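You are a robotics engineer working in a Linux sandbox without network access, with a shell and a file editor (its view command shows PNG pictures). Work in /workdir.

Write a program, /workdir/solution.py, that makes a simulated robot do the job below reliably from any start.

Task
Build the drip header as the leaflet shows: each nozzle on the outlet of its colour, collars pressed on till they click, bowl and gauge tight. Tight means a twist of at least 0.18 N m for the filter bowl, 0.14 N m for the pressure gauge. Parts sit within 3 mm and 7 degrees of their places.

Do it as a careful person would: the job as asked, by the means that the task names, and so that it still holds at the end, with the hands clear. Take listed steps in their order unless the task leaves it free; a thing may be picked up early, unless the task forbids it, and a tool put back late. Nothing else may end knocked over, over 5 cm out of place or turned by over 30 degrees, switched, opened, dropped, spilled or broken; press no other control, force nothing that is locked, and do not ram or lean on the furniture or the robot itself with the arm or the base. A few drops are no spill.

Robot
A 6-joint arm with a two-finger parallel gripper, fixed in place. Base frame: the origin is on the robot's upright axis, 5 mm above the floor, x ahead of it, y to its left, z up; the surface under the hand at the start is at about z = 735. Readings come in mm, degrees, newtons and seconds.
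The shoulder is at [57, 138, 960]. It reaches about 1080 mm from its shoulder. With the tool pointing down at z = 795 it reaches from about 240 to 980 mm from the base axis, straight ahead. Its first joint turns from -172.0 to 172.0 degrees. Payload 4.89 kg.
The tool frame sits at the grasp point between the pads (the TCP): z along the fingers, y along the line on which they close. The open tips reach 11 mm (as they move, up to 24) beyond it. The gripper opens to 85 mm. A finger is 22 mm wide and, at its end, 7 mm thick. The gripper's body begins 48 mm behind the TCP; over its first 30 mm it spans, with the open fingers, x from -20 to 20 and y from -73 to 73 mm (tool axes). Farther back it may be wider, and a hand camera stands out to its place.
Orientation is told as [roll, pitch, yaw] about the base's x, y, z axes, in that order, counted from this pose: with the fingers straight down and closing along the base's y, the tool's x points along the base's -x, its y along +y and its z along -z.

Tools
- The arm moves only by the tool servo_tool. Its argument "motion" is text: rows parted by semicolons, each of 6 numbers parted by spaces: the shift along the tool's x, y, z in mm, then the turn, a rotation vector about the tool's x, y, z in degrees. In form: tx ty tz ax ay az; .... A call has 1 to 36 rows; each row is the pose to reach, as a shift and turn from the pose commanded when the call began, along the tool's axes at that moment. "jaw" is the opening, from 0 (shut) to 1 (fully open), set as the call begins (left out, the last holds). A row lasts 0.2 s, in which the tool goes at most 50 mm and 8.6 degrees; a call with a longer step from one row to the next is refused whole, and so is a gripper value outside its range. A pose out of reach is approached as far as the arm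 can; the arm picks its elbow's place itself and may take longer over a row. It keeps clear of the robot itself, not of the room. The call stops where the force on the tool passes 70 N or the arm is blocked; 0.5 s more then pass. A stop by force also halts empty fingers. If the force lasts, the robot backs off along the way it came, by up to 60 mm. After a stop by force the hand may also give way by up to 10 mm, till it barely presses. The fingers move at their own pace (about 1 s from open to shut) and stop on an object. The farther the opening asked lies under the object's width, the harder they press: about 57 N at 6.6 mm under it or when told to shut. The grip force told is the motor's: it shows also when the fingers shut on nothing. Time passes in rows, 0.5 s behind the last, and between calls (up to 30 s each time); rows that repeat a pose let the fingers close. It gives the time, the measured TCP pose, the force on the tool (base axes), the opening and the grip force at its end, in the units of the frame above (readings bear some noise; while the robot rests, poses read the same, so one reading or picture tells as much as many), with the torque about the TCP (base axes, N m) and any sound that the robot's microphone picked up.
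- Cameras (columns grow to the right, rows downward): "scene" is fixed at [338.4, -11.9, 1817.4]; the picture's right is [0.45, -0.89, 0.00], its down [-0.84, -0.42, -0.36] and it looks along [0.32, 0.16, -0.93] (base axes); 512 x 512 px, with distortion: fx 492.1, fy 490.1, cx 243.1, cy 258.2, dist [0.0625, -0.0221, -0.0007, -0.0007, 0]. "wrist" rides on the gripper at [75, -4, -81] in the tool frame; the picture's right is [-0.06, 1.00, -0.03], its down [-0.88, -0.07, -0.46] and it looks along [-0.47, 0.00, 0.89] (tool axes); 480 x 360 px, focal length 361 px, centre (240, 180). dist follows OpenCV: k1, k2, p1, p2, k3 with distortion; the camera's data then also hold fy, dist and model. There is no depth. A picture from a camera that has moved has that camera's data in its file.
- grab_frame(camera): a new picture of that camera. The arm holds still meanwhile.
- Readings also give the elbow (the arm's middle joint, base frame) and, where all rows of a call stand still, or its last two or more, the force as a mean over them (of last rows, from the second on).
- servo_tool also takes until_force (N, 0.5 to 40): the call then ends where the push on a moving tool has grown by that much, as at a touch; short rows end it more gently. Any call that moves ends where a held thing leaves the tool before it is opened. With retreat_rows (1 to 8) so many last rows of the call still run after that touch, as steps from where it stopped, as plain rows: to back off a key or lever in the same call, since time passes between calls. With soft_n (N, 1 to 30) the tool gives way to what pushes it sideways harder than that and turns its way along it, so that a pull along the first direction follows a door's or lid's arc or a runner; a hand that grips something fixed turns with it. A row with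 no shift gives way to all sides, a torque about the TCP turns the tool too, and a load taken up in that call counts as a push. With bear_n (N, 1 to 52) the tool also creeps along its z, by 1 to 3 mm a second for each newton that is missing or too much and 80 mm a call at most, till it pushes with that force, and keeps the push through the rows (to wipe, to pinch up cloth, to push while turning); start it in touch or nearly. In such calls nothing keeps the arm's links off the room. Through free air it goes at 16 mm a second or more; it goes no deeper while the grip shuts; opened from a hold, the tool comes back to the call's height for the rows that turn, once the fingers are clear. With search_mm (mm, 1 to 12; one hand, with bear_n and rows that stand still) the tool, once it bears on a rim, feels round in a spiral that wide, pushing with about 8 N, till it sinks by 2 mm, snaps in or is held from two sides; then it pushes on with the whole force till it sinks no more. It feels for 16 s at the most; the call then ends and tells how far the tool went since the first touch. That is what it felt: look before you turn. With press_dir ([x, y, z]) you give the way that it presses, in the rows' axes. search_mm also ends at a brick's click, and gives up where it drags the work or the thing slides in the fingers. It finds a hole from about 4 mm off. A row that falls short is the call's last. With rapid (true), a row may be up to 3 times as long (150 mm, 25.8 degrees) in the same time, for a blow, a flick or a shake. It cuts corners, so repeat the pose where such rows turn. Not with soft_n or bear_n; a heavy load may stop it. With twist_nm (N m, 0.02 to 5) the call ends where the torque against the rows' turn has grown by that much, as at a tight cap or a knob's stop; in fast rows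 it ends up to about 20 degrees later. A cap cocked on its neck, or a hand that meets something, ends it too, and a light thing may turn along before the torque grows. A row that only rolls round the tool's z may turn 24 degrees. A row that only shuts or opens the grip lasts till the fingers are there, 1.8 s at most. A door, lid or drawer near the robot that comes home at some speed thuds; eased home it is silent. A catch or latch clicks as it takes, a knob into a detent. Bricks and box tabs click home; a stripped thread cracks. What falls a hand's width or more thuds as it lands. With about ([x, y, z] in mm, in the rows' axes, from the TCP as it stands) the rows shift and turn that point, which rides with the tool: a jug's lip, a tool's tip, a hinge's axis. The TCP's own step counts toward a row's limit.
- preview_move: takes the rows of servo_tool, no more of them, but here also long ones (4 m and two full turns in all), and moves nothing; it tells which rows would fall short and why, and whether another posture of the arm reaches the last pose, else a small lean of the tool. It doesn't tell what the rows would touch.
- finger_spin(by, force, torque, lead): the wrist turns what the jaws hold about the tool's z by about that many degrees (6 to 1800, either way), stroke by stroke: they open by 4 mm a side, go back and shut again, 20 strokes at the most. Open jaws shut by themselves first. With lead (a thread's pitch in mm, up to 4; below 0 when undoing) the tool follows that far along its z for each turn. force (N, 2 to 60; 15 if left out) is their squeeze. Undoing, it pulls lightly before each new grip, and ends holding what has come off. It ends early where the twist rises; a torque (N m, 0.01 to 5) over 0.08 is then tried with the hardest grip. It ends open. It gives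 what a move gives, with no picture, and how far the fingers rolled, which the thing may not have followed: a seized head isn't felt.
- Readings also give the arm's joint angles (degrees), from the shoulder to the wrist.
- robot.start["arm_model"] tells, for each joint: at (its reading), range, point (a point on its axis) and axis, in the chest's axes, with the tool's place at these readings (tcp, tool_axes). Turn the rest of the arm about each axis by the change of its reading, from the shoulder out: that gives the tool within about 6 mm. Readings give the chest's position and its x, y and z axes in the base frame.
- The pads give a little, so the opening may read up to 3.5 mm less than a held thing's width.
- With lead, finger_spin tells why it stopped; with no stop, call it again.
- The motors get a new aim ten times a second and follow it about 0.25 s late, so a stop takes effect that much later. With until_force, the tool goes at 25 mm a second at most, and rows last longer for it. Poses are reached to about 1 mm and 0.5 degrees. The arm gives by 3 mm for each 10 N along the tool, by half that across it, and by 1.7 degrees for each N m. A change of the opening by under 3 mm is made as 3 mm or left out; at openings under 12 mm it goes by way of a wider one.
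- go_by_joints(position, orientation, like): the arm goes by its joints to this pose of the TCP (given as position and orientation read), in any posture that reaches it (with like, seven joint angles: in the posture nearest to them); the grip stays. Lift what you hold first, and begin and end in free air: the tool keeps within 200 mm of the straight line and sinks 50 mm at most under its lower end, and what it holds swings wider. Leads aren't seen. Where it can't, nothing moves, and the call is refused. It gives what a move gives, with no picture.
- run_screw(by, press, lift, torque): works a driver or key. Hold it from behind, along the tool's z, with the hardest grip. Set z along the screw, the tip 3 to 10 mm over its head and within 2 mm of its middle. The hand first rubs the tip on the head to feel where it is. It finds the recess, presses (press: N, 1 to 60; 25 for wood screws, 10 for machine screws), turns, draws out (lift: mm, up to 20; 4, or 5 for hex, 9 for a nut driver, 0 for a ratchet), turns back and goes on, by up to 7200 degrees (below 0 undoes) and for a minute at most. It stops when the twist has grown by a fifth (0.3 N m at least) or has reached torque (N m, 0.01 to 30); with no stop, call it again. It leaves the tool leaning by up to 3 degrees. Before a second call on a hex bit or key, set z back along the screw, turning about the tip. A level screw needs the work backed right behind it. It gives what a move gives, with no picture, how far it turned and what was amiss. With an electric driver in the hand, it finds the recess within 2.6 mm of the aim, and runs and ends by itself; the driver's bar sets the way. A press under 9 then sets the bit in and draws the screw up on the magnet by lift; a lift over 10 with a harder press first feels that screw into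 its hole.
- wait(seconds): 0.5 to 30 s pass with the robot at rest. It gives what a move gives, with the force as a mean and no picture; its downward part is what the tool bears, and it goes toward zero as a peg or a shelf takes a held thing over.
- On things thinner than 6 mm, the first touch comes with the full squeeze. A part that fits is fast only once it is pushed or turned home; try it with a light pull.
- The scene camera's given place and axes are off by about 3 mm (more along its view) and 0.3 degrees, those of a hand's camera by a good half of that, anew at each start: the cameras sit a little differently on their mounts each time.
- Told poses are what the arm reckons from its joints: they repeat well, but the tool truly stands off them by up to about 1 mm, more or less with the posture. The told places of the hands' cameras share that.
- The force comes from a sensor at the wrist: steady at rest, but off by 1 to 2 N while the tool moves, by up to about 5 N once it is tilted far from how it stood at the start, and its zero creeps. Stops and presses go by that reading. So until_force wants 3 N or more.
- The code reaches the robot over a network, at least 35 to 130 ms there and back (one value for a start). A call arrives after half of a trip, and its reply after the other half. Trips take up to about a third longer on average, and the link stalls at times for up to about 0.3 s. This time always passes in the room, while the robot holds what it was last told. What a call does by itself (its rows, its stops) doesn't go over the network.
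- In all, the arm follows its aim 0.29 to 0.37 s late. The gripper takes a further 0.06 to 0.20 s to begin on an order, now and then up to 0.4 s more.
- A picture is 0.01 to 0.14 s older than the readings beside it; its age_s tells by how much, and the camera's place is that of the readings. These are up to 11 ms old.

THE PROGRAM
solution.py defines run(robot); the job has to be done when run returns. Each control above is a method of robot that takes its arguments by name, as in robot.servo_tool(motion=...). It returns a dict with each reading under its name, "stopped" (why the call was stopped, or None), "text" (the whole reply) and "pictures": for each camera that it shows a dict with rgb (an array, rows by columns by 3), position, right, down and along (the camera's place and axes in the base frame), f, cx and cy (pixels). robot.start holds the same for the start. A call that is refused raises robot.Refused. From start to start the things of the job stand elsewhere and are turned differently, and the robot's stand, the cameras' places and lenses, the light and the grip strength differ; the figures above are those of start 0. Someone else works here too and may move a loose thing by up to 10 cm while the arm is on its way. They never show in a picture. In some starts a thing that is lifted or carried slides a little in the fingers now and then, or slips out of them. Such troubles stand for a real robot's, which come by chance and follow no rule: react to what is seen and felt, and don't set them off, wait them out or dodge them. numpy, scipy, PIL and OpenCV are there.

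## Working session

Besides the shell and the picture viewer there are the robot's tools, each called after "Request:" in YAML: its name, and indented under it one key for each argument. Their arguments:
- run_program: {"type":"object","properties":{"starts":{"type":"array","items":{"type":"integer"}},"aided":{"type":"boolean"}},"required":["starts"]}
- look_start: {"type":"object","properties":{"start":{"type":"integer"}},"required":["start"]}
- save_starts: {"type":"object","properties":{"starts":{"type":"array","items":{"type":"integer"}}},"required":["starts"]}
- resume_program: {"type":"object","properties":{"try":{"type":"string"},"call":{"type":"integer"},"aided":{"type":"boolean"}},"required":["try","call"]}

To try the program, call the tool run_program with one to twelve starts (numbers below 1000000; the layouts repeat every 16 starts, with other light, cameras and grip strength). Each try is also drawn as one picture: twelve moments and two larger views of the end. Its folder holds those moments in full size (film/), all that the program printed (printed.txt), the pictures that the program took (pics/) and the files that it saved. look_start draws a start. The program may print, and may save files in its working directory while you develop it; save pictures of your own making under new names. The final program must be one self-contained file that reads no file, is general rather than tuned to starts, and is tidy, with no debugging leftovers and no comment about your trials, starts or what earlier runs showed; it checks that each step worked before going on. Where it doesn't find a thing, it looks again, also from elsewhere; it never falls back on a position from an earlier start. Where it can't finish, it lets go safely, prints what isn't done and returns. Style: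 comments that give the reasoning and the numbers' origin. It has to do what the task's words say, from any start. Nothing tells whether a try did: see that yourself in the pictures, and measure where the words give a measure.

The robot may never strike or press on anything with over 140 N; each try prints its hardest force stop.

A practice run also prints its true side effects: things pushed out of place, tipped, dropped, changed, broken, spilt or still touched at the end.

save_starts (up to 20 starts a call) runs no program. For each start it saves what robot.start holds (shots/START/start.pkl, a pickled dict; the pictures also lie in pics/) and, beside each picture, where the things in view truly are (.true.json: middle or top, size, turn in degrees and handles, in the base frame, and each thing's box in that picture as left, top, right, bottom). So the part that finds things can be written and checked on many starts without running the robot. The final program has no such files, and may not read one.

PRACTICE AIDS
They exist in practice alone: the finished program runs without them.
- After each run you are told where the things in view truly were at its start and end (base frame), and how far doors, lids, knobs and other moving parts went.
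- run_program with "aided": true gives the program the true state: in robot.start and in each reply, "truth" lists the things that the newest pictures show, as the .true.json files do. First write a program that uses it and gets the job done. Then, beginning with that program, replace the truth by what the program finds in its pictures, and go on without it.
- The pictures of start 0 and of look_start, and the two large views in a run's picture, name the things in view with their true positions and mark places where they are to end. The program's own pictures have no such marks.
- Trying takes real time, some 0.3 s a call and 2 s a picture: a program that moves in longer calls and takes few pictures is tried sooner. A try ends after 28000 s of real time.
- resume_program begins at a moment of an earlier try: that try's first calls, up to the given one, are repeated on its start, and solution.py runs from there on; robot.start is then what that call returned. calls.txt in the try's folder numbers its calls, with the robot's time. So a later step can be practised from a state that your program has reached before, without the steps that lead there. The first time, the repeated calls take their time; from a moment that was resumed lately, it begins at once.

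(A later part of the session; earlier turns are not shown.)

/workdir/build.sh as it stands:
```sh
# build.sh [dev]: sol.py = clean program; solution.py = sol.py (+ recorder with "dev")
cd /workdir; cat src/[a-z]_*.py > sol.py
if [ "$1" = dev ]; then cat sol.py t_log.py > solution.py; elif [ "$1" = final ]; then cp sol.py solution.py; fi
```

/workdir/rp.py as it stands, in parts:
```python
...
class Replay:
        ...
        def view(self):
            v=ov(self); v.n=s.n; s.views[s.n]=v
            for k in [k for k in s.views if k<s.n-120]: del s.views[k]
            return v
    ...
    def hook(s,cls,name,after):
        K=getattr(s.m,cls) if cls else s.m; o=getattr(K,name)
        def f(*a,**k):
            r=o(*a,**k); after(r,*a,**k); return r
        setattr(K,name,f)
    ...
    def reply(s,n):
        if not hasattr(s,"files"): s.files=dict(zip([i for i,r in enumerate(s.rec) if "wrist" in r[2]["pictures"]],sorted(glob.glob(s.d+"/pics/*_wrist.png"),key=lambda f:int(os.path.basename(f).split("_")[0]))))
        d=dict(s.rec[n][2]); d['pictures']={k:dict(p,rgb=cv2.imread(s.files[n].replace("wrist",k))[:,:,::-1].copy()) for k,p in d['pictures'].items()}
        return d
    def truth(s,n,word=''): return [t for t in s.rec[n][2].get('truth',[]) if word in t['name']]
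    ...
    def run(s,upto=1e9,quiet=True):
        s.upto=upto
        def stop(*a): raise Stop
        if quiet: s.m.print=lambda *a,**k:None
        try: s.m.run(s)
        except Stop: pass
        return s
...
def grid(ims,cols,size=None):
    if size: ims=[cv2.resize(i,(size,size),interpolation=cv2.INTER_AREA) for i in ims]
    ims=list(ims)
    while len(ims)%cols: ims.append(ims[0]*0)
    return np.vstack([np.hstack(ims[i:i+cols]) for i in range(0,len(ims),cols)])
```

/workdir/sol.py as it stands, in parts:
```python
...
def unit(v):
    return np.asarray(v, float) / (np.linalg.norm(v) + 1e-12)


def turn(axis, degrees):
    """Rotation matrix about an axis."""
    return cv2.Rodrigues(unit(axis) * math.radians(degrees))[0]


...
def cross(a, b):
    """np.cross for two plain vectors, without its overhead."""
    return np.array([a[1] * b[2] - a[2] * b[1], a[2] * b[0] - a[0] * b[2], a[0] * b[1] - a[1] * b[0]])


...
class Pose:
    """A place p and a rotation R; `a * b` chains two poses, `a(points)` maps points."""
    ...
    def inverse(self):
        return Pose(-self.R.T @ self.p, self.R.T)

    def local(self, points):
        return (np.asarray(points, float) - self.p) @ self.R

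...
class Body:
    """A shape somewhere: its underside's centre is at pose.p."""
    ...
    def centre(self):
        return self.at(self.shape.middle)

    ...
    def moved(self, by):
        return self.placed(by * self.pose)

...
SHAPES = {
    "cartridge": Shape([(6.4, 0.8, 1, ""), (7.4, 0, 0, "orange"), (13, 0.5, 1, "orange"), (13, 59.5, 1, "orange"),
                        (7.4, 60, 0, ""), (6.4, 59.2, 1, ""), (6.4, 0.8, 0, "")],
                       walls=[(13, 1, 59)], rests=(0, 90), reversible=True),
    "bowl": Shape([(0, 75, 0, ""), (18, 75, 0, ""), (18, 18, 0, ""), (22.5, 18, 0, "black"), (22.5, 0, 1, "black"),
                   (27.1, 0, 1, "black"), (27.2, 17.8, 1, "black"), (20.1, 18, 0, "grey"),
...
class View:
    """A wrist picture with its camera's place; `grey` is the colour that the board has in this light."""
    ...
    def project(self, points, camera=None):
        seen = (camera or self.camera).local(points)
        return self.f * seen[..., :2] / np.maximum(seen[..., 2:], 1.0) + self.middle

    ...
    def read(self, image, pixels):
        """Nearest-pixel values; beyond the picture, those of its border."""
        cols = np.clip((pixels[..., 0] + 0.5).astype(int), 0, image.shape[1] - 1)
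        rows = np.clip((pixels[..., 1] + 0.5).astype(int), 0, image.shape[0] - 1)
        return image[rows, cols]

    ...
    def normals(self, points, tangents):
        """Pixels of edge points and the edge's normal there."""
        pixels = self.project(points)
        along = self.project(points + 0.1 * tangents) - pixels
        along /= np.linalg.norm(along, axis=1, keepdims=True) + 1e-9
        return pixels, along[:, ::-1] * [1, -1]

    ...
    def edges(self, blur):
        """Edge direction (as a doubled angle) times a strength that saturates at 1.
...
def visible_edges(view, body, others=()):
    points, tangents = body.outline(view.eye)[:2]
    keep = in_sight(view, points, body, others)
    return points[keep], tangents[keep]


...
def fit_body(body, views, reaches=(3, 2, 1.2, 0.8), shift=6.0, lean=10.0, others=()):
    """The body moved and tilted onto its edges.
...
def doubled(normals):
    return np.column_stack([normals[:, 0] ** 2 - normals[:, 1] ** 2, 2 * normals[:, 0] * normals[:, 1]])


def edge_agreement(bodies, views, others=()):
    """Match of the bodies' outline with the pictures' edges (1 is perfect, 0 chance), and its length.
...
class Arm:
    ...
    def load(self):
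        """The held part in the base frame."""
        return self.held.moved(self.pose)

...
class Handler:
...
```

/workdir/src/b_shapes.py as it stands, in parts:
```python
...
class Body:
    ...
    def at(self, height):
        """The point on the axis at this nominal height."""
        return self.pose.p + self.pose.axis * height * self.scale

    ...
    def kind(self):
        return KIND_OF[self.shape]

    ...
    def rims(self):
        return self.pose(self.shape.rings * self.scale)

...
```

```bash
cd /workdir && for d in 015_start0 015_start5 015_start10 016_start3 016_start4 016_start7 016_start8 016_start13; do echo $d; grep "snap" runs/$d/log.txt | sed 's/stopped in row.*heard/.. heard/; s/ t [0-9.]* / /' | cut -c1-150; done; awk '$1>=747 && $1<=755' runs/016_start8/log.txt | cut -c1-230;  awk '$1>=879 && $1<=889' runs/016_start7/log.txt | cut -c1-230
```

```text
015_start0
632 press/stay {'bear_n': 35} [671.2, 145.8, 855.5] F [-5.7, 1.2, 36.3] Tz 0.0 gap 22.7 3.4  heard: snap
663 press/stay {'bear_n': 35} [705.2, 95.6, 855.6] F [-5.5, 0.8, 34.5] Tz 0.0 gap 20.8 2.6  heard: snap
728 press/stay {'bear_n': 35} [740.7, 44.7, 855.2] F [-5.4, 1.3, 33.9] Tz 0.04 gap 21.8 5.3  heard: snap
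812 press/stay {'bear_n': 35} [776.5, -6.5, 855.4] F [-4.4, 2.3, 34.7] Tz -0.03 gap 22.7 2.8  heard: snap
015_start5
501 press/stay {'bear_n': 20} [583.9, 280.5, 853.7] F [-5.7, -0.7, 20.8] Tz -0.01 gap 22.1 2.3  heard: snap
552 press/stay {'bear_n': 20} [627.0, 240.1, 853.6] F [-5.1, -0.7, 19.6] Tz 0.01 gap 22.7 3.1  heard: snap
586 press/stay {'bear_n': 20} [671.3, 198.2, 853.8] F [-4.5, -0.1, 19.0] Tz 0.02 gap 22.4 1.3  heard: snap
617 press/stay {'bear_n': 20} [713.8, 156.2, 853.8] F [-6.4, 0.2, 19.1] Tz 0.02 gap 22.1 2.9  heard: snap
015_start10
541 press/stay {'bear_n': 20} [640.7, 136.0, 851.6] F [-4.3, 0.6, 21.2] Tz -0.01 gap 21.3 2.1  heard: snap
573 press/stay {'bear_n': 20} [677.0, 95.3, 851.4] F [-3.6, 0.9, 20.9] Tz -0.02 gap 21.3 2.0  heard: snap
603 press/stay {'bear_n': 20} [713.0, 53.6, 851.6] F [-4.2, 3.1, 20.4] Tz -0.05 gap 20.8 1.1  heard: snap
654 press/stay {'bear_n': 20} [749.0, 11.9, 851.6] F [-3.9, 3.4, 19.8] Tz -0.04 gap 21.3 1.2  heard: snap
016_start3
693 fasten/press/stay {'bear_n': 35} [493.7, 437.0, 862.6] F [-3.3, -4.7, 33.0] Tz 0.0 gap 22.4 4.7  heard: snap
727 fasten/press/stay {'bear_n': 20} [539.6, 408.7, 862.3] F [-4.0, -2.2, 19.0] Tz -0.01 gap 22.4 1.7  heard: snap
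761 fasten/press/stay {'bear_n': 35} [586.7, 379.5, 862.5] F [-6.7, -4.2, 35.0] Tz 0.05 gap 22.8 5.7  heard: snap
795 fasten/press/stay {'bear_n': 20} [634.6, 350.4, 862.7] F [-2.0, -2.1, 20.2] Tz 0.02 gap 22.8 2.2  heard: snap
016_start4
718 fasten/press/stay {'bear_n': 20} [599.5, 281.5, 849.5] F [-2.3, 2.4, 21.2] Tz 0.02 gap 23.8 1.8  heard: snap
770 fasten/press/stay {'bear_n': 20} [648.0, 248.6, 849.7] F [-6.2, 4.2, 20.6] Tz 0.01 gap 23.8 2.4  heard: snap
825 fasten/press/stay {'bear_n': 20} [697.0, 213.4, 849.7] F [-1.5, 3.8, 19.3] Tz 0.03 gap 23.1 1.9  heard: snap
861 fasten/press/stay {'bear_n': 20} [745.3, 179.2, 849.8] F [-4.1, 2.3, 20.4] Tz 0.03 gap 23.8 2.1  heard: snap
016_start7
797 fasten/press/stay {'bear_n': 52} [528.2, 253.2, 841.6] F [-10.8, -2.6, 52.3] Tz 0.02 gap 22.6 7.7  heard: snap
853 fasten/press/stay {'bear_n': 45} [567.4, 218.7, 841.9] F [-10.1, -1.2, 44.5] Tz 0.0 gap 21.8 7.0  heard: snap
889 fasten/press/stay {'bear_n': 52} [607.3, 182.7, 841.7] F [-12.1, -0.6, 51.9] Tz -0.01 gap 21.5 8.2  heard: snap
926 fasten/press/stay {'bear_n': 52} [647.9, 148.1, 841.8] F [-10.1, 0.0, 50.0] Tz -0.03 gap 21.8 6.9  heard: snap
016_start8
753 fasten/press/sink/feel {'until_force': 5.0} [437.6, 370.6, 858.3] F [1.8, 0.9, 0.7] Tz 0.0 gap 22.8 0.0 .. heard: snap
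791 fasten/press/stay {'bear_n': 20} [474.5, 329.8, 857.6] F [-3.3, -0.6, 20.7] Tz -0.01 gap 22.4 3.5  heard: snap
825 fasten/press/stay {'bear_n': 20} [511.6, 287.7, 857.7] F [-2.2, -1.0, 18.6] Tz -0.01 gap 22.8 1.8  heard: snap
877 fasten/press/stay {'bear_n': 20} [548.2, 245.8, 857.7] F [-2.8, -0.1, 21.0] Tz -0.01 gap 22.4 1.9  heard: snap
016_start13
645 fasten/press/stay {'bear_n': 35} [587.7, 385.1, 851.6] F [-4.9, -0.4, 34.8] Tz -0.04 gap 23.1 3.5  heard: snap
742 fasten/press/stay {'bear_n': 35} [630.1, 348.1, 851.7] F [-7.5, -2.2, 35.8] Tz -0.06 gap 21.4 8.6  heard: snap
782 fasten/press/stay {'bear_n': 35} [672.9, 312.5, 851.7] F [-7.5, -1.6, 35.3] Tz -0.02 gap 21.4 10.3  heard: snap
834 fasten/press/stay {'bear_n': 20} [716.8, 275.4, 851.6] F [-3.7, 0.0, 19.7] Tz 0.01 gap 23.1 2.2  heard: snap
747 put_on/line_up/settle  t 1507.1 [437.8, 369.6, 907.4] F [1.5, 0.8, 0.8] Tz 0.0 gap 32.4 23.8 
748 put_on/lower/sink/feel {'until_force': 5.0} t 1512.0 [438.0, 369.8, 867.8] F [1.6, 0.9, 0.6] Tz 0.0 gap 32.4 24.4 
749 put_on/lower/sink/feel {'until_force': 5.0} t 1515.5 [437.8, 369.7, 843.9] F [0.7, 1.2, 1.0] Tz 0.0 gap 32.4 23.4 
750 fasten/let_go/jaw/stay {'jaw': 0.48} t 1517.0 [437.8, 369.7, 843.9] F [0.9, 0.4, 1.2] Tz 0.0 gap 40.4 0.0 
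751 fasten/press/reach/feel {'until_force': 6.0} t 1519.6 [437.3, 370.0, 870.5] F [1.5, 1.4, 0.7] Tz -0.03 gap 40.8 0.1 
752 fasten/press/jaw/stay {'jaw': 0.26} t 1521.1 [437.3, 370.0, 870.5] F [1.4, 1.4, 0.8] Tz -0.03 gap 22.8 0.1 
753 fasten/press/sink/feel {'until_force': 5.0} t 1523.7 [437.6, 370.6, 858.3] F [1.8, 0.9, 0.7] Tz 0.0 gap 22.8 0.0 stopped in row 9: the force on the tool changed by as much as was aske heard: snap
754 fasten/press/stay {'bear_n': 20} t 1525.9 [437.9, 370.7, 857.6] F [-2.3, -1.3, 20.2] Tz -0.01 gap 22.8 2.3 
755 fasten/press/stay {'bear_n': 35} t 1528.7 [438.4, 371.1, 857.5] F [-2.2, -1.2, 34.7] Tz -0.01 gap 21.2 2.8 
879 PIC put_on/line_up/view
880 put_on/lower/sink/feel {'until_force': 5.0} t 1867.5 [607.4, 182.4, 849.8] F [-0.4, 1.1, 0.6] Tz 0.01 gap 30.7 23.1 
881 put_on/lower/sink/feel {'until_force': 5.0} t 1870.8 [606.7, 182.6, 828.6] F [-0.7, 0.1, 1.3] Tz 0.02 gap 30.7 23.4 
882 fasten/let_go/jaw/stay {'jaw': 0.46} t 1872.4 [606.7, 182.6, 828.6] F [-0.6, 0.1, 1.5] Tz 0.01 gap 38.9 0.5 
883 fasten/press/reach/feel {'until_force': 6.0} t 1875.3 [606.6, 182.7, 854.3] F [-0.5, 0.0, 0.1] Tz -0.01 gap 38.9 0.2 
884 fasten/press/jaw/stay {'jaw': 0.25} t 1876.9 [606.6, 182.6, 854.3] F [-0.2, -0.1, 0.5] Tz 0.0 gap 21.8 0.4 
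885 fasten/press/sink/feel {'until_force': 5.0} t 1879.4 [606.6, 182.4, 843.2] F [-0.2, 0.0, 0.8] Tz 0.01 gap 21.8 0.4 stopped in row 8: the force on the tool changed by as much as was aske
886 fasten/press/stay {'bear_n': 20} t 1881.6 [607.5, 182.3, 842.9] F [-5.5, -0.9, 21.4] Tz 0.01 gap 21.8 2.0 
887 fasten/press/stay {'bear_n': 35} t 1884.5 [607.6, 182.3, 842.8] F [-7.9, -0.9, 34.1] Tz 0.01 gap 21.1 4.7 
888 fasten/press/stay {'bear_n': 45} t 1886.7 [607.7, 182.2, 842.6] F [-9.3, -0.5, 46.4] Tz 0.0 gap 21.5 7.1 
889 fasten/press/stay {'bear_n': 52} t 1888.9 [607.3, 182.7, 841.7] F [-12.1, -0.6, 51.9] Tz -0.01 gap 21.5 8.2  heard: snap
```

```bash
cd /workdir && python - <<'EOF'
import pickle
rec=pickle.load(open('runs/016_start7/rec.pkl','rb'))
for n in range(len(rec)-1,0,-1):
    t=rec[n][2].get('truth',[])
    if any('bowl' in x['name'] for x in t):
        for x in t:
            if 'bowl' in x['name'] or 'collar' in x['name'] or 'header' in x['name']: print(n,x)
        break
print(rec[300][2]['text'])
EOF
ls runs/016_start7; tail -5 runs/016_start7/calls.txt | cut -c1-200; python an.py 016_start7 | cut -c1-160
```

```text
941 {'name': 'filter bowl', 'centre': [435.0, 336.0, 822.0], 'size': [51.0, 51.0, 74.0], 'yaw': 34.0, 'tilt': 0, 'foot_top_z': [785.0, 860.0]}
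941 {'name': 'locking collar', 'centre': [647.0, 149.0, 806.0], 'size': [31.0, 31.0, 23.0], 'yaw': 30.0, 'tilt': 0, 'foot_top_z': [795.0, 818.0]}
941 {'name': 'locking collar', 'centre': [529.0, 253.0, 806.0], 'size': [31.0, 31.0, 23.0], 'yaw': 146.0, 'tilt': 0, 'foot_top_z': [795.0, 818.0]}
941 {'name': 'locking collar', 'centre': [568.0, 218.0, 806.0], 'size': [31.0, 31.0, 23.0], 'yaw': 87.0, 'tilt': 0, 'foot_top_z': [795.0, 818.0]}
941 {'name': 'locking collar', 'centre': [608.0, 183.0, 806.0], 'size': [31.0, 31.0, 23.0], 'yaw': 124.0, 'tilt': 0, 'foot_top_z': [795.0, 818.0]}
941 {'name': 'drip header pipe', 'centre': [536.0, 247.0, 780.0], 'size': [378.0, 74.0, 79.0], 'yaw': -41.0, 'tilt': 0, 'foot_top_z': [741.0, 820.0]}
941 {'name': 'drip header board', 'centre': [573.0, 277.0, 737.0], 'size': [887.0, 190.0, 9.0], 'yaw': -42.0, 'tilt': 0, 'foot_top_z': [732.0, 741.0]}
time: 635.6
position: [432.8, 335.8, 856.4]
orientation: [0.0, 0.0, 122.3]
force: [-1.2, 1.9, 14.8]
mean force: [-1.18, 2.0, 14.85]
torque: [-0.05, 0.06, 0.25]
finger_gap: 36.6
gripper_force: 85.9
joint angles: [26.5, 14.1, 0.0, 120.3, 134.4, 90.0, -95.8]
elbow: [148.9, 52.0, 1372.0]
joints allow a turn about the tool's z of: [270.0, -80.0]
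chest position: [-0.2, -0.0, 960.0]
chest axes: [[1.0, 0.0, 0.0002], [0.0, 1.0, 0.0001], [-0.0002, -0.0001, 1.0]]
calls.txt
film
film.png
log.txt
pics
printed.txt
rec.pkl
solution.py
937 1989.2 s servo_tool
938 1989.6 s grab_frame
939 1991.4 s servo_tool
940 1993.8 s servo_tool
941 1994.1 s grab_frame
/workdir/runs/016_start7
59 header: no cartridge
67 confirm: no cartridge [286. 341. 744.]
201 header: no bowl
529 SLID strainer 0.22->0.43 d [ 0.8 -0.1 15.3] 6.1 err[  0.7   0.1 -14.9] tilt 6/1
532 SLID strainer 0.07->0.19 d [-1.  -0.   0.2] 6.5 err[ -0.1  -1.5 -15.2] tilt 6/6
542 header: no strainer
555 SLID strainer 0.00->0.40 d [-2.2  0.   2.5] 4.0 err[-1.  -0.6 -4. ] tilt 4/1
607 SLID strainer 0.12->0.45 d [ 0.8 -0.  16.3] 1.7 err[  0.9  -0.3 -15.5] tilt 2/0
609 SLID strainer 0.09->0.53 d [-0.1 -0.   9.7] 12.5 err[  2.2  -0.7 -25.2] tilt 12/2
620 header: no strainer
```

```bash
cd /workdir && cat > hs.py <<'EOF'
"""Collects all has_slid situations of runs into data/hs_RUN.pkl: (n, picture dict, gap, grey, mount, correction, arm pose, kind, held pose, scale, truth centre/tilt, header pose, fitted)"""
from rp import *
import sys
def P(p): return (p.p,p.R)
for d in sys.argv[1:]:
    R=Replay('runs/'+d); m=R.m; out=[]
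    o=m.Handler.has_slid
    def note(self,view,tag):
        a=self.arm; b=a.load; w=self.world
        c=[t for t in R.truth(view.n,b.kind.split()[0]) if 'pipe' not in t['name']]
        t=min(c,key=lambda t:np.linalg.norm(t['centre']-(view.told*a.mount.inverse())(a.held.centre)),default=None)
        out.append(dict(tag=tag,n=view.n,pic=R.reply(view.n)['pictures']['wrist'],gap=a.gap,grey=a.grey,mount=P(a.mount),corr=P(a.correction),kind=b.kind,held=P(a.held.pose),scale=b.scale,truth=t,header=P(w.header),fitted=[(f.kind,P(f.pose)) for f in w.fitted]))
    def hs(self,view): note(self,view,sys._getframe(1).f_code.co_name); return o(self,view)
    m.Handler.has_slid=hs
    R.hook('Handler','pick',lambda r,self,*a: note(self,R.views[max(R.views)],'pick'))
    R.run()
    pickle.dump(out,open(f'data/hs_{d}.pkl','wb'))
EOF
(python hs.py 016_start7 016_start3 016_start4 015_start0 & python hs.py 016_start8 016_start13 015_start5 015_start10; wait); ls -la data/hs*
```

```text
-rw-r--r-- 1 agent agent 23384688 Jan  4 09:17 data/hs_015_start0.pkl
-rw-r--r-- 1 agent agent 22865467 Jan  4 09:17 data/hs_015_start10.pkl
-rw-r--r-- 1 agent agent 19229500 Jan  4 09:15 data/hs_015_start5.pkl
-rw-r--r-- 1 agent agent 25982322 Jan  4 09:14 data/hs_016_start13.pkl
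-rw-r--r-- 1 agent agent 21826016 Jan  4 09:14 data/hs_016_start3.pkl
-rw-r--r-- 1 agent agent 25460193 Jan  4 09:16 data/hs_016_start4.pkl
-rw-r--r-- 1 agent agent 27019814 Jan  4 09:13 data/hs_016_start7.pkl
-rw-r--r-- 1 agent agent 23384948 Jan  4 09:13 data/hs_016_start8.pkl
```

```bash
cd /workdir && cat > hv.py <<'EOF'
import pickle,glob,cv2,numpy as np,os
os.system('sh /workdir/build.sh')
import sol as m
from rp import Replay,grid
class D: pass
D.m=m
def draw(*a,**k): return Replay.draw(D,*a,**k)
def cases(pat=''):
    for f in sorted(glob.glob(f'/workdir/data/hs_*{pat}.pkl')):
        for c in pickle.load(open(f,'rb')):
            o=D(); o.__dict__.update(c); o.run=f[17:-4]
            o.mount=m.Pose(*c['mount']); o.view=m.View(c['pic'],o.mount,c['gap'],m.Pose(*c['corr']),c['grey'])
            o.tool=o.view.told*o.mount.inverse(); o.held=m.Body(m.SHAPES[o.kind],m.Pose(*c['held']),o.scale); o.part=o.held.moved(o.tool)
            o.err=(o.part.centre-o.truth['centre']) if o.truth else None
            yield o
EOF
cat > x2.py <<'EOF'
from hv import *
ims=[]
for c in cases('016_start7'):
    if c.kind=='strainer':
        print(c.n,c.tag,c.gap,c.err.round(1) if c.truth else None,round(m.edge_agreement([c.part],[c.view])[0],2),c.held.centre.round(1))
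        if c.n in range(520,612):
            im=draw(c.view,[c.part],k=3,box=(c.tool([0,0,22]),70)); cv2.putText(im,f'{c.n} {c.tag}',(5,20),0,.6,(0,255,0),2); ims.append(im)
cv2.imwrite('v/a.png',grid(ims,4,380))
EOF
python x2.py
```

```text
459 pick 15.2 [ 0.6 -0.6  0. ] 0.21 [ 0.3 -0.6 24.3]
463 line_up 15.2 [ 1.2 -0.4  0.1] 0.33 [ 0.3 -0.6 24.3]
491 pick 15.2 [-0.   0.6  0.6] 0.05 [ 0.2 -0.1 24.6]
495 line_up 15.2 [ 0.8 -0.6  1. ] 0.16 [ 0.2 -0.1 24.6]
526 pick 15.2 [ 1.  -0.8 -0.1] 0.24 [-0.4 -0.3 24.5]
529 line_up 15.2 [0.2 0.5 0.5] 0.39 [-0.4 -0.3 24.5]
532 set_down 15.2 [ -0.6  -2.9 -15.1] 0.1 [ 0.4 -0.4 39.9]
534 set_down 15.2 [ -1.2  -3.5 -15.5] 0.09 [-0.6 -0.4 40.1]
552 pick 15.2 [ 0.5 -0.  -0.7] 0.14 [ 2.7  0.2 25.8]
555 set_down 15.2 [-0.9 -0.1 -0.5] 0.21 [ 2.7  0.2 25.8]
557 set_down 15.2 [-0.6 -1.3 -3.4] 0.09 [ 0.5  0.2 28.4]
572 pick 15.2 [-0.2 -0.7  0.6] 0.26 [-0.2 -0.2 24.8]
576 line_up 15.2 [ 0.4 -0.3  1. ] 0.29 [-0.2 -0.2 24.8]
604 pick 15.2 [ 0.4 -0.   0.5] 0.3 [ 0.2 -0.5 24.6]
607 line_up 15.2 [0.4 0.  0.5] 0.4 [ 0.2 -0.5 24.6]
609 line_up 15.2 [  2.3  -1.  -15.6] 0.06 [ 1.  -0.6 40.9]
612 set_down 15.2 [  3.2   1.8 -25.5] 0.09 [ 0.9 -0.6 50.6]
630 pick 15.2 [-0.  -1.1  0.4] 0.35 [ 3.2 -0.2 24.6]
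633 set_down 15.2 [0.3 0.9 1.3] 0.52 [ 3.2 -0.2 24.6]
647 pick 15.2 [-0.2 -0.9  0. ] 0.0 [-0.3 -0.1 24.7]
650 line_up 15.2 [ 0.8  0.1 -0.1] 0.26 [-0.3 -0.1 24.7]
```

View /workdir/v/a.png

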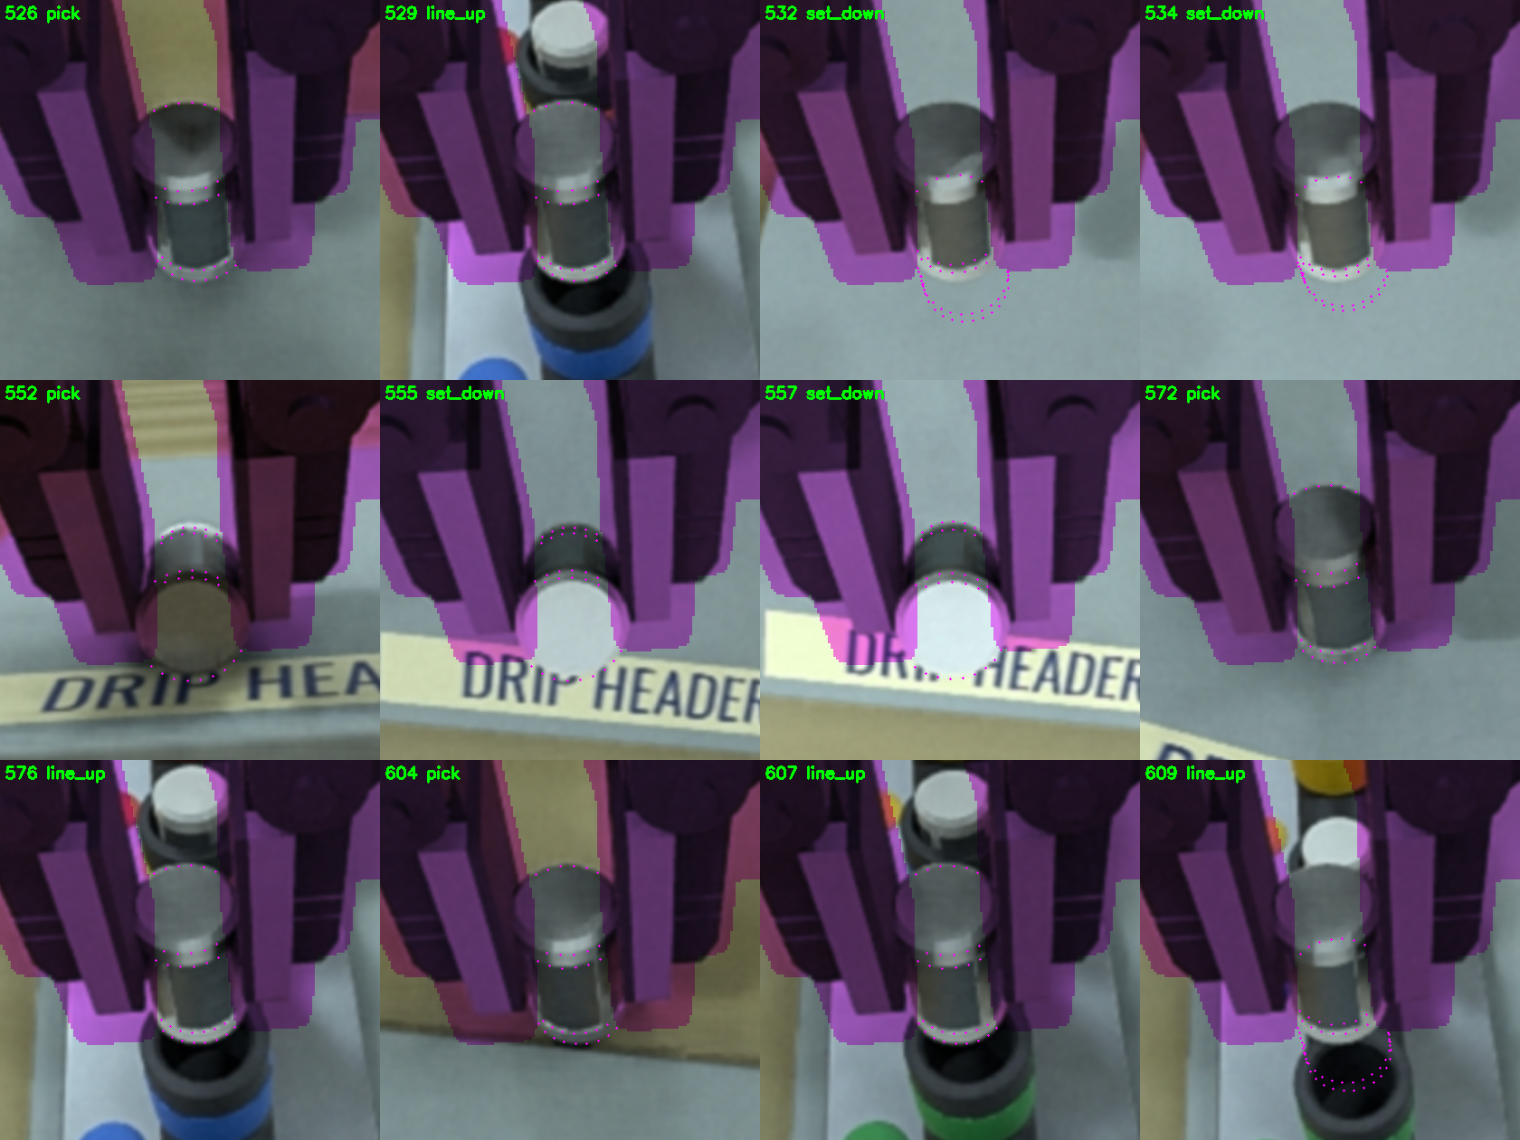

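```bash
cd /workdir && cat > x3.py <<'EOF'
from hv import *
def mask(c):
    k=np.zeros((360,480),np.uint8); cv2.fillConvexPoly(k,cv2.convexHull(c.view.project(c.part.rims()).round().astype(np.int32)),1); return k*c.view.free
def along(c,view):
    P,T=m.visible_edges(c.view,c.part); px,n=c.view.normals(P,T); d=m.doubled(n)
    return np.max([(view.read(view.edges(0),px+k*n)*d).sum(1) for k in (-1,0,1)],0)
for c in cases():
    if c.tag=='pick': ref=c; continue
    if not(c.truth and ref.truth): continue
    d=c.tool.local(c.truth['centre'])-ref.tool.local(ref.truth['centre'])
    t0=ref.held.moved(c.tool).tilt
    k=mask(ref)>0; E0=ref.view.edges(0.7); E1=c.view.edges(0.7)
    def sim(dx,dy):
        a=E0[k]; b=np.roll(E1,(-dy,-dx),(0,1))[k]; return (a*b).sum()/np.sqrt((a*a).sum()*(b*b).sum())
    s={dy:sim(0,dy) for dy in range(-30,31)}; b=max(s,key=s.get)
    flag=np.linalg.norm(d)>1.9
    if flag or abs(b)>1 or s[0]<.6: print(c.run[4:],c.n,c.tag,c.kind,d.round(1),'tilt',round(t0),c.truth['tilt'],f'sim0 {s[0]:.2f} best {b} {s[b]:.2f}','<<<' if flag else '')
EOF
python x3.py
```

```text
start0 84 set_down bowl [-0.3 -0.   0.5] tilt 0 0 sim0 0.46 best 2 0.55 
start0 86 set_down bowl [-0.5  0.1 -0.5] tilt 1 1 sim0 0.46 best 2 0.54 
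start0 385 set_down strainer [-0.1 -0.1 -0.2] tilt 0 180 sim0 0.49 best 1 0.51 
start0 503 set_down red nozzle [ 0.3 -0.4 -0.3] tilt 0 1 sim0 0.60 best 0 0.60 
start0 623 line_up collar [-0.4  0.5  1. ] tilt 0 0 sim0 0.56 best 0 0.56 
start0 719 line_up collar [-0.2  0.3  0. ] tilt 0 0 sim0 0.58 best 0 0.58 
start10 363 set_down strainer [-1.7 -0.2 -0.7] tilt 0 179 sim0 0.50 best 0 0.50 
start10 412 line_up red nozzle [ 1.7  1.1 -0.3] tilt 0 0 sim0 0.88 best 0 0.88 <<<
start10 643 line_up collar [1.1 1.7 0.3] tilt 1 1 sim0 0.62 best 0 0.62 <<<
start5 101 set_down bowl [-0.7  0.3 -0.2] tilt 0 1 sim0 0.54 best 0 0.54 
start5 576 line_up collar [-0.6 -0.2 -0.7] tilt 1 1 sim0 0.60 best 0 0.60 
start13 87 set_down bowl [0.7 0.3 0.9] tilt 0 1 sim0 0.31 best -4 0.53 
start13 89 set_down bowl [-0.1  0.1  1.4] tilt 0 1 sim0 0.31 best -4 0.53 
start13 120 set_down bowl [ 0.6 -0.1 -0.4] tilt 2 1 sim0 0.46 best -2 0.54 
start13 122 set_down bowl [ 0.4 -0.1 -0.6] tilt 4 1 sim0 0.45 best -3 0.53 
start13 567 set_down blue nozzle [0.3 0.1 0. ] tilt 0 1 sim0 0.52 best 0 0.52 
start13 693 set_down collar [-0.6 -0.9 -0.2] tilt 90 90 sim0 0.57 best 0 0.57 
start3 101 set_down bowl [ 0.3 -0.3  0.4] tilt 0 0 sim0 0.58 best 0 0.58 
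start3 558 set_down blue nozzle [ 0.4 -0.9  0.4] tilt 0 1 sim0 0.55 best 0 0.55 
start3 683 line_up collar [-0.2  0.5  0.1] tilt 0 0 sim0 0.59 best 0 0.59 
start4 105 set_down bowl [-0.7  0.4  0.2] tilt 0 0 sim0 0.47 best 0 0.47 
start4 136 set_down bowl [-0.3 -0.   0.1] tilt 2 0 sim0 0.54 best 1 0.55 
start4 138 set_down bowl [-0.5 -0.   0.3] tilt 3 2 sim0 0.54 best 1 0.55 
start4 494 line_up strainer [ 0.9 -1.4  0.8] tilt 0 0 sim0 0.59 best 0 0.59 
start4 763 line_up collar [ 0.6 -0.7 -0.6] tilt 0 0 sim0 0.56 best 0 0.56 
start7 167 set_down bowl [0.6 1.2 0. ] tilt 0 0 sim0 0.60 best 0 0.60 
start7 555 set_down strainer [ 0.3 -1.2  0.1] tilt 0 1 sim0 0.59 best 1 0.60 
start7 915 line_up collar [-0.7 -0.2  0.9] tilt 0 0 sim0 0.59 best 0 0.59 
start8 485 set_down strainer [-0.4 -1.  -0. ] tilt 0 2 sim0 0.57 best 1 0.58 
start8 561 line_up yellow nozzle [-0.2 -0.1  2.9] tilt 0 0 sim0 0.47 best -4 0.72 <<<
start8 745 line_up collar [-0.3 -0.1  0.3] tilt 0 0 sim0 0.57 best 0 0.57 
start8 783 line_up collar [0.4 0.5 0.3] tilt 0 1 sim0 0.48 best 0 0.48 
start8 850 set_down collar [ 0.3 -0.4 -0.2] tilt 0 1 sim0 0.57 best 0 0.57 
```

```bash
cd /workdir && cat > x4.py <<'EOF'
from hv import *
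import collections
EZ=m.EZ
def plain(b,view):
    P,T=m.visible_edges(view,b); px,n=view.normals(P,T)
    return (view.read(view.edges(0),px)*m.doubled(n)).sum()/(len(P)+10)
def two(b,view): return m.edge_agreement([b],[view])[0]
def detect(part,view,score,drops,gain):
    fits=[m.fit_body(part.moved(m.Pose(-d*EZ)),[view],(2,1.2,.8),shift=(1.0,0.1,2.0),lean=(0.001,5.0)) for d in drops]
    return fits
res=collections.defaultdict(list)
for c in cases():
    if c.tag=='pick': ref=c; continue
    true=ref.held.moved(c.tool)
    if c.run=='016_start8' and c.n==561: true=true.moved(m.Pose(-2.5*EZ))
    for name,mot in (('none',m.Pose()),('3mm',m.Pose(3*EZ)),('6mm',m.Pose(6*EZ)),('8deg',m.Pose(c.tool([0,0,14]),m.turn(c.tool.R[:,1],8))*m.Pose(-c.tool([0,0,14])))):
        part=true.moved(mot); view=c.view
        fits=detect(part,view,None,(0,3,6),0)
        for sn,score in (('plain',plain),('two',two)):
            best=max(fits,key=lambda f:score(f,view))
            shown=max(np.linalg.norm(m.cross(best.at(e)-part.at(e),m.unit(part.at(e)-view.eye))) for e in (0,part.shape.height))
            res[name,sn].append((c.run[4:],c.n,c.kind,c.tag,shown,score(part,view),score(best,view),max(np.linalg.norm(best.at(e)-true.at(e)) for e in (0,part.shape.height))))
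for k,v in res.items():
    for gain in (0.1,0.2):
        hit=[x for x in v if x[4]>1 and x[6]>x[5]+gain]
        print(k,gain,len(v),'flagged',len(hit),'err>2:',sum(x[7]>2 for x in hit),'err>4:',sum(x[7]>4 for x in hit), '| line_up', sum(x[3]=='line_up' for x in v), sum(x[3]=='line_up' for x in hit),sum(x[3]=='line_up' and x[7]>2 for x in hit))
for x in res['none','plain']:
    if x[4]>1 and x[6]>x[5]+.1: print(x[:4],np.round(x[4:],2))
EOF
python x4.py
```

```text
('none', 'plain') 0.1 193 flagged 11 err>2: 6 err>4: 4 | line_up 138 3 3
('none', 'plain') 0.2 193 flagged 2 err>2: 0 err>4: 0 | line_up 138 0 0
('none', 'two') 0.1 193 flagged 12 err>2: 7 err>4: 3 | line_up 138 5 5
('none', 'two') 0.2 193 flagged 5 err>2: 2 err>4: 0 | line_up 138 0 0
('3mm', 'plain') 0.1 193 flagged 182 err>2: 15 err>4: 3 | line_up 138 134 7
('3mm', 'plain') 0.2 193 flagged 178 err>2: 13 err>4: 2 | line_up 138 130 5
('3mm', 'two') 0.1 193 flagged 180 err>2: 21 err>4: 2 | line_up 138 134 14
('3mm', 'two') 0.2 193 flagged 173 err>2: 20 err>4: 1 | line_up 138 131 13
('6mm', 'plain') 0.1 193 flagged 191 err>2: 12 err>4: 5 | line_up 138 138 5
('6mm', 'plain') 0.2 193 flagged 190 err>2: 12 err>4: 5 | line_up 138 137 5
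('6mm', 'two') 0.1 193 flagged 189 err>2: 16 err>4: 6 | line_up 138 138 9
('6mm', 'two') 0.2 193 flagged 185 err>2: 15 err>4: 5 | line_up 138 136 9
('8deg', 'plain') 0.1 193 flagged 170 err>2: 52 err>4: 22 | line_up 138 129 37
('8deg', 'plain') 0.2 193 flagged 142 err>2: 31 err>4: 5 | line_up 138 108 22
('8deg', 'two') 0.1 193 flagged 170 err>2: 57 err>4: 28 | line_up 138 130 40
('8deg', 'two') 0.2 193 flagged 131 err>2: 31 err>4: 8 | line_up 138 102 22
('start0', 104, 'bowl', 'line_up') [1.48 0.4  0.54 4.82]
('start10', 81, 'bowl', 'line_up') [1.44 0.46 0.59 5.04]
('start10', 83, 'bowl', 'line_up') [1.47 0.46 0.59 5.02]
('start13', 87, 'bowl', 'set_down') [1.73 0.23 0.61 1.74]
('start13', 89, 'bowl', 'set_down') [1.73 0.22 0.61 1.74]
('start13', 120, 'bowl', 'set_down') [2.08 0.43 0.61 3.08]
('start13', 122, 'bowl', 'set_down') [2.13 0.44 0.62 2.96]
('start4', 136, 'bowl', 'set_down') [1.63 0.4  0.58 1.97]
('start4', 138, 'bowl', 'set_down') [1.65 0.39 0.58 1.99]
('start7', 555, 'strainer', 'set_down') [1.   0.35 0.48 4.13]
('start7', 557, 'strainer', 'set_down') [1.1  0.38 0.5  1.1 ]
```

```bash
cd /workdir && ls runs/016_start6 runs/016_start6/pics | head -70 | tr '\n' ' '; tail -3 runs/016_start6/log.txt | cut -c1-150; cat runs/016_start6/pics/005_wrist.json | head -c 600; cat src/e_find.py
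```

```text
runs/016_start6: calls.txt film film.png log.txt pics printed.txt solution.py  runs/016_start6/pics: 000_scene.json 000_scene.png 000_wrist.json 000_wrist.png 002_wrist.json 002_wrist.png 004_wrist.json 004_wrist.png 007_wrist.json 007_wrist.png 009_wrist.json 009_wrist.png 012_wrist.json 012_wrist.png 014_wrist.json 014_wrist.png 017_wrist.json 017_wrist.png 019_wrist.json 019_wrist.png 022_wrist.json 022_wrist.png 024_wrist.json 024_wrist.png 026_wrist.json 026_wrist.png 029_wrist.json 029_wrist.png 031_wrist.json 031_wrist.png 033_wrist.json 033_wrist.png 036_wrist.json 036_wrist.png 038_wrist.json 038_wrist.png 040_wrist.json 040_wrist.png 043_wrist.json 043_wrist.png 045_wrist.json 045_wrist.png 047_wrist.json 047_wrist.png 050_wrist.json 050_wrist.png 052_wrist.json 052_wrist.png 42 PIC survey/_sweep/look/view
43 survey/_sweep/look  t 51.7 [273.4, 672.6, 981.5] F [0.4, -0.6, 0.1] Tz 0.0 gap 85.1 0.1 
44 PIC survey/_sweep/look/view


# --------------------------------------------------------------------------
# Finding the header, the board, the leaflet and the parts
# --------------------------------------------------------------------------

BOARD_Z_GUESS = 745.0  # the task's "about 735" for the table, plus the board; the calibration measures it


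def colour_spots(view, colour, z):
    """Places on a level of the spots of one colour that are about as large as the header's dots."""
    _, _, stats, centres = cv2.connectedComponentsWithStats((view.material(colour) > 0.3).astype(np.uint8))
    places = view.on_level(centres[1:], z)
    areas = stats[1:, cv2.CC_STAT_AREA] * (np.linalg.norm(places - view.eye, axis=1) / view.f) ** 2
    return places[(areas > 80) & (areas < 600)]  # a dot has 250 mm2


def find_header(view, board_z):
    """Pose and scale of the header from its row of coloured dots, or None."""
    spots = {colour: colour_spots(view, colour, board_z + PLATE_TOP) for colour in COLOURS}
    best, found = 0.55, None
    for first, second in itertools.combinations(COLOURS, 2):
        for a, b in itertools.product(spots[first], spots[second]):
            scale = np.linalg.norm(b - a) / (OUTLET_X[second] - OUTLET_X[first])
            if 0.82 < scale < 1.18:
                R = turn(EZ, bearing(b - a))
                pose = Pose(a - R @ [OUTLET_X[first], DOT_Y, PLATE_TOP] * scale, R)
                pieces = header_bodies(pose, scale)
                match = np.mean([colour_agreement(pieces[f"{colour} {piece}"], [view])
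                                 for colour in COLOURS for piece in ("dot", "outlet")])
                if match > best:
                    best, found = match, (pose, scale)
    return found


def calibrate(views, pose, scale):
    """Header pose, kit scale and the camera's error of place, from pictures taken from several sides."""

    def unpack(x):
        return Pose(pose.p + x[:3], turn(EZ, x[3]) @ pose.R), x[4], Pose(x[5:8], turn_vector(x[8:]))

    def model(x):
        header, size, correction = unpack(x)
        return list(header_bodies(header, size).values()), [view.told * correction for view in views]

    # The camera's spread is the task's figure: some 2 mm and 0.2 degrees.
    spread = [10, 10, 10, 2, 0.05, 2, 2, 2, 0.2, 0.2, 0.2]
    return unpack(fit_edges(model, [0, 0, 0, 0, scale, 0, 0, 0, 0, 0, 0], spread, views, (7, 5, 4, 3, 2, 1.2, 0.8, 0.8)))


def sample(views, points, image):
    """Mean of image(view) at each point over the views that show it; NaN where none does."""
    total, count = np.zeros(len(points)), np.zeros(len(points))
    for view in views:
        pixels = view.project(points)
        shown = view.read(view.free, pixels)
        total += shown * view.read(image(view), pixels)
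        count += shown
    return np.where(count > 0, total / np.maximum(count, 1), np.nan)


def board_colour(views, header):
    points = header(lattice((-200, 200), (55, 85), (0, 0), step=5))  # the bare strip behind the header
    return np.nanmedian([sample(views, points, lambda view: view.rgb[..., k]) for k in range(3)], axis=1)


def find_board(views, header):
    """The board's rim in the header's frame: where, going outward, grey gives way to wood."""

    def rim(axis, first, last, across):
        steps = np.linspace(first, last, round(abs(last - first)) + 1)
        points = np.zeros((len(steps), len(across), 3))
        points[..., axis], points[..., 1 - axis] = steps[:, None], across
        grey = sample(views, header(points.reshape(-1, 3)), lambda view: view.material("grey"))
        # Grey parts may lie against the rim, so three quarters of a line have to be grey.
        return steps[np.nansum(grey.reshape(len(steps), -1) - 0.75, axis=1).cumsum().argmax()]

    across = np.linspace(-40, 125, 34)
    left, right = rim(0, -220, -TABLE_HALF_LENGTH, across), rim(0, 220, TABLE_HALF_LENGTH, across)
    along = np.concatenate([np.linspace(left + 10, -220, 30), np.linspace(220, right - 10, 30)])
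    return np.array([[left, rim(1, 0, -150, along)], [right, rim(1, 60, 230, along)]])


def find_leaflet(views, world):
    """Pose of the sheet's lower edge: a pale strip of the sheet's width with wood before and beside it."""
    cell, corner = 4.0, np.array([-TABLE_HALF_LENGTH, world.board[1, 1] + 10])
    xs, ys = np.arange(corner[0], TABLE_HALF_LENGTH, cell), np.arange(corner[1], 450, cell)
    points = np.stack([*np.meshgrid(xs, ys), np.full((len(ys), len(xs)), -BOARD_THICKNESS)], -1)
    pale = sample(views, world.frame(points.reshape(-1, 3)), lambda view: view.material("grey"))
    pale = np.nan_to_num(pale - 0.5).reshape(len(ys), len(xs)).astype(np.float32)
    half = LEAFLET_WIDTH / 2
    offsets = np.stack(np.meshgrid(np.arange(-65, 66), np.arange(-35, 36)), -1) * cell
    best = -math.inf, None
    for yaw in range(-30, 31):
        x, y = np.moveaxis(offsets @ turn(EZ, yaw)[:2, :2], -1, 0)
        pattern = np.where((np.abs(x) < half) & (y > 0), 1, -1) * ((np.abs(x) < half + 40) & (np.abs(y) < 20))
        match = cv2.filter2D(pale, -1, pattern.astype(np.float32), borderType=cv2.BORDER_CONSTANT)
        row, col = np.unravel_index(match.argmax(), match.shape)
        if match[row, col] > best[0]:
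            best = match[row, col], Pose((xs[col], ys[row], -BOARD_THICKNESS), turn(EZ, yaw))
    return world.frame * best[1]


def resting(shape, tilt, azimuth, spot, scale):
    """The shape at rest on a level top, with its middle above the spot."""
    axis = heading(azimuth) * math.sin(math.radians(tilt)) + EZ * math.cos(math.radians(tilt))
    body = Body(shape, Pose(spot - axis * shape.middle * scale, frame_about(axis)), scale)
    return body.placed(body.pose.shifted(EZ * (spot[2] - body.rims()[:, 2].min())))


def views_of(point, views, most=4):
    """The nearest views that have the point well in sight."""
    around = point + np.array([(0, 0, 0), (10, 0, 0), (-10, 0, 0), (0, 10, 0), (0, -10, 0)])
    return sorted((view for view in views if view.shows(around).all()),
                  key=lambda view: np.linalg.norm(view.eye - point))[:most]


def promising_spots(kind, spots, views, world):
    """Those of the spots where the pictures show the part's colour or, for a grey part, clutter."""
    shape = SHAPES[kind]
    tint = {"cartridge": "orange"}.get(kind, kind.split()[0])

    def sign(view):
        span = shape.span * view.f * abs(view.camera.axis[2]) / (view.eye[2] - world.board_z)  # in pixels
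        if tint in TINTS:
            return view.material(tint) - 0.4
        if kind == "bowl":  # its middle is clear plastic; the black nut and cap lie around it
            return cv2.blur(view.material("black"), (round(1.6 * span),) * 2) - 0.12
        return view.clutter(2 * math.ceil(0.2 * span)) - 0.11

    middles = np.vstack([spots + EZ * height * world.scale for height in (shape.radius, shape.middle)])
    return spots[(sample(views, middles, sign) > 0).reshape(2, -1).any(0)]  # lying or standing


def slide_over(shape, tilts, spots, views, scale):
    """Tries the shape at these tilts, in all headings, on some neighbouring spots; gives (match, body) pairs."""
    middle, blur, guesses = spots.mean(0), 1.5 if shape.span < 30 else 2.5, []
    sweep = 180 if shape.reversible else 360

    def patches(image, pixels, shifts):
        return cv2.remap(image, (pixels + shifts[:, None]).astype(np.float32), None, cv2.INTER_LINEAR)

    for tilt in tilts:
        for azimuth in np.linspace(0, sweep, 1 + int(sweep * math.sin(math.radians(tilt)) / 13), endpoint=False):
            body = resting(shape, tilt, azimuth, middle, scale)
            edge = colour = 0
            for view in views:
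                points, tangents, skin, material = body.outline(view.eye)
                shifts = view.project(spots - middle + body.centre) - view.project(body.centre)
                pixels, normals = view.normals(*(rows[::1 + len(points) // 70] for rows in (points, tangents)))
                seen = patches(view.edges(blur), pixels, shifts).reshape(len(spots), -1)
                edge = edge + seen @ doubled(normals).ravel() / len(pixels)
                skin, material = (rows[::1 + len(skin) // 25] for rows in (skin, material))
                for name in set(material):
                    colour = colour + patches(view.material(name), view.project(skin[material == name]), shifts).sum(1) / len(skin)
            match = edge * colour / len(views) ** 2
            for _ in range(2):  # two parts of a kind may stand side by side
                best = match.argmax()
                guesses.append((match[best], body.placed(body.pose.shifted(spots[best] - middle))))
                match = match * (np.linalg.norm(spots - spots[best], axis=1) > 1.5 * shape.radius)
    return guesses


def guesses_for(kind, tilts, views, world, area, taken):
    """Rough poses for one kind of part, best first, without near repeats."""
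    shape = SHAPES[kind]
    step = 2.5 if shape.span < 30 else 4.0
    spots = world.spots(step)
    spots = promising_spots(kind, spots[area(spots)], views, world)
    for body in taken:
        spots = spots[np.linalg.norm((spots - body.centre)[:, :2], axis=1) > (body.shape.radius + shape.radius) / 2]
    tiles = np.floor(spots / [20 * step, 20 * step, 2]) @ [1, 1e3, 1e6]
    guesses, kept = [], []
    for tile in np.unique(tiles):
        group = spots[tiles == tile]
        near = views_of(group.mean(0) + EZ * shape.radius, views, 3)
        if near:
            guesses += [guess for guess in slide_over(shape, tilts, group, near, world.scale) if guess[0] > 0.1]
    for _, body in sorted(guesses, key=lambda guess: -guess[0]):
        if not any(np.linalg.norm(body.centre - other.centre) < 0.3 * body.span
                   and angle(body.pose.axis, other.pose.axis) < 15 for other in kept):
            kept.append(body)
    return kept


# Least match of edges. Real parts reach 0.45 to 0.85, print and clutter about 0.3. Bright steel mirrors the
# table and loses some of its outline, so gauge and strainer get by with less.
FAIR_MATCH = {kind: {"gauge": 0.26, "strainer": 0.35}.get(kind, 0.4) for kind in SHAPES}
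GOOD_MATCH = 0.55


def evidence(body, views, others, least=0.0):
    """How much of the pictures the body explains; 0 if they don't bear it out."""
    edges, length = edge_agreement([body], views, others)
    if edges < max(least, FAIR_MATCH[body.kind]) or length < 2 * body.shape.span:
        return 0.0
    colour = colour_agreement(body, views, others)
    return (edges - 0.2) * length * min(colour, 0.8) if colour > 0.4 else 0.0


def find_parts(views, world, area, known=()):
    """The parts that rest in an area (a test on spots), apart from fitted and `known` ones; clearest first."""
    fixed = [*world.assembly, *known]
    kinds = [kind for kind in SHAPES if KIT[kind] > sum(body.kind == kind for body in world.fitted)]
    parts, candidates = [], []
    for upright in (True, False):  # most parts stand, and a standing part needs no search of headings
        for kind in kinds:
            tilts = [tilt for tilt in SHAPES[kind].rests if (tilt < 30) == upright]
            for guess in guesses_for(kind, tilts, views, world, area, [*known, *parts])[:12 * KIT[kind]]:
                near = views_of(guess.centre, views)
                if near and not any(guess.overlaps(other) for other in fixed + parts):
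                    body = fit_body(guess, near, np.geomspace(max(3, guess.span / 8), 0.8, 7), shift=4.0, lean=12.0)
                    candidates.append((evidence(body, near, fixed) * world.likelihood(body), body, near))
        for worth, body, near in sorted(candidates, key=lambda candidate: -candidate[0]):
            if worth and not any(body.overlaps(other) for other in fixed + parts) \
                    and evidence(body, near, fixed + parts, GOOD_MATCH * upright):
                parts.append(body)
    return partscat: runs/016_start6/pics/005_wrist.json: No such file or directory
```

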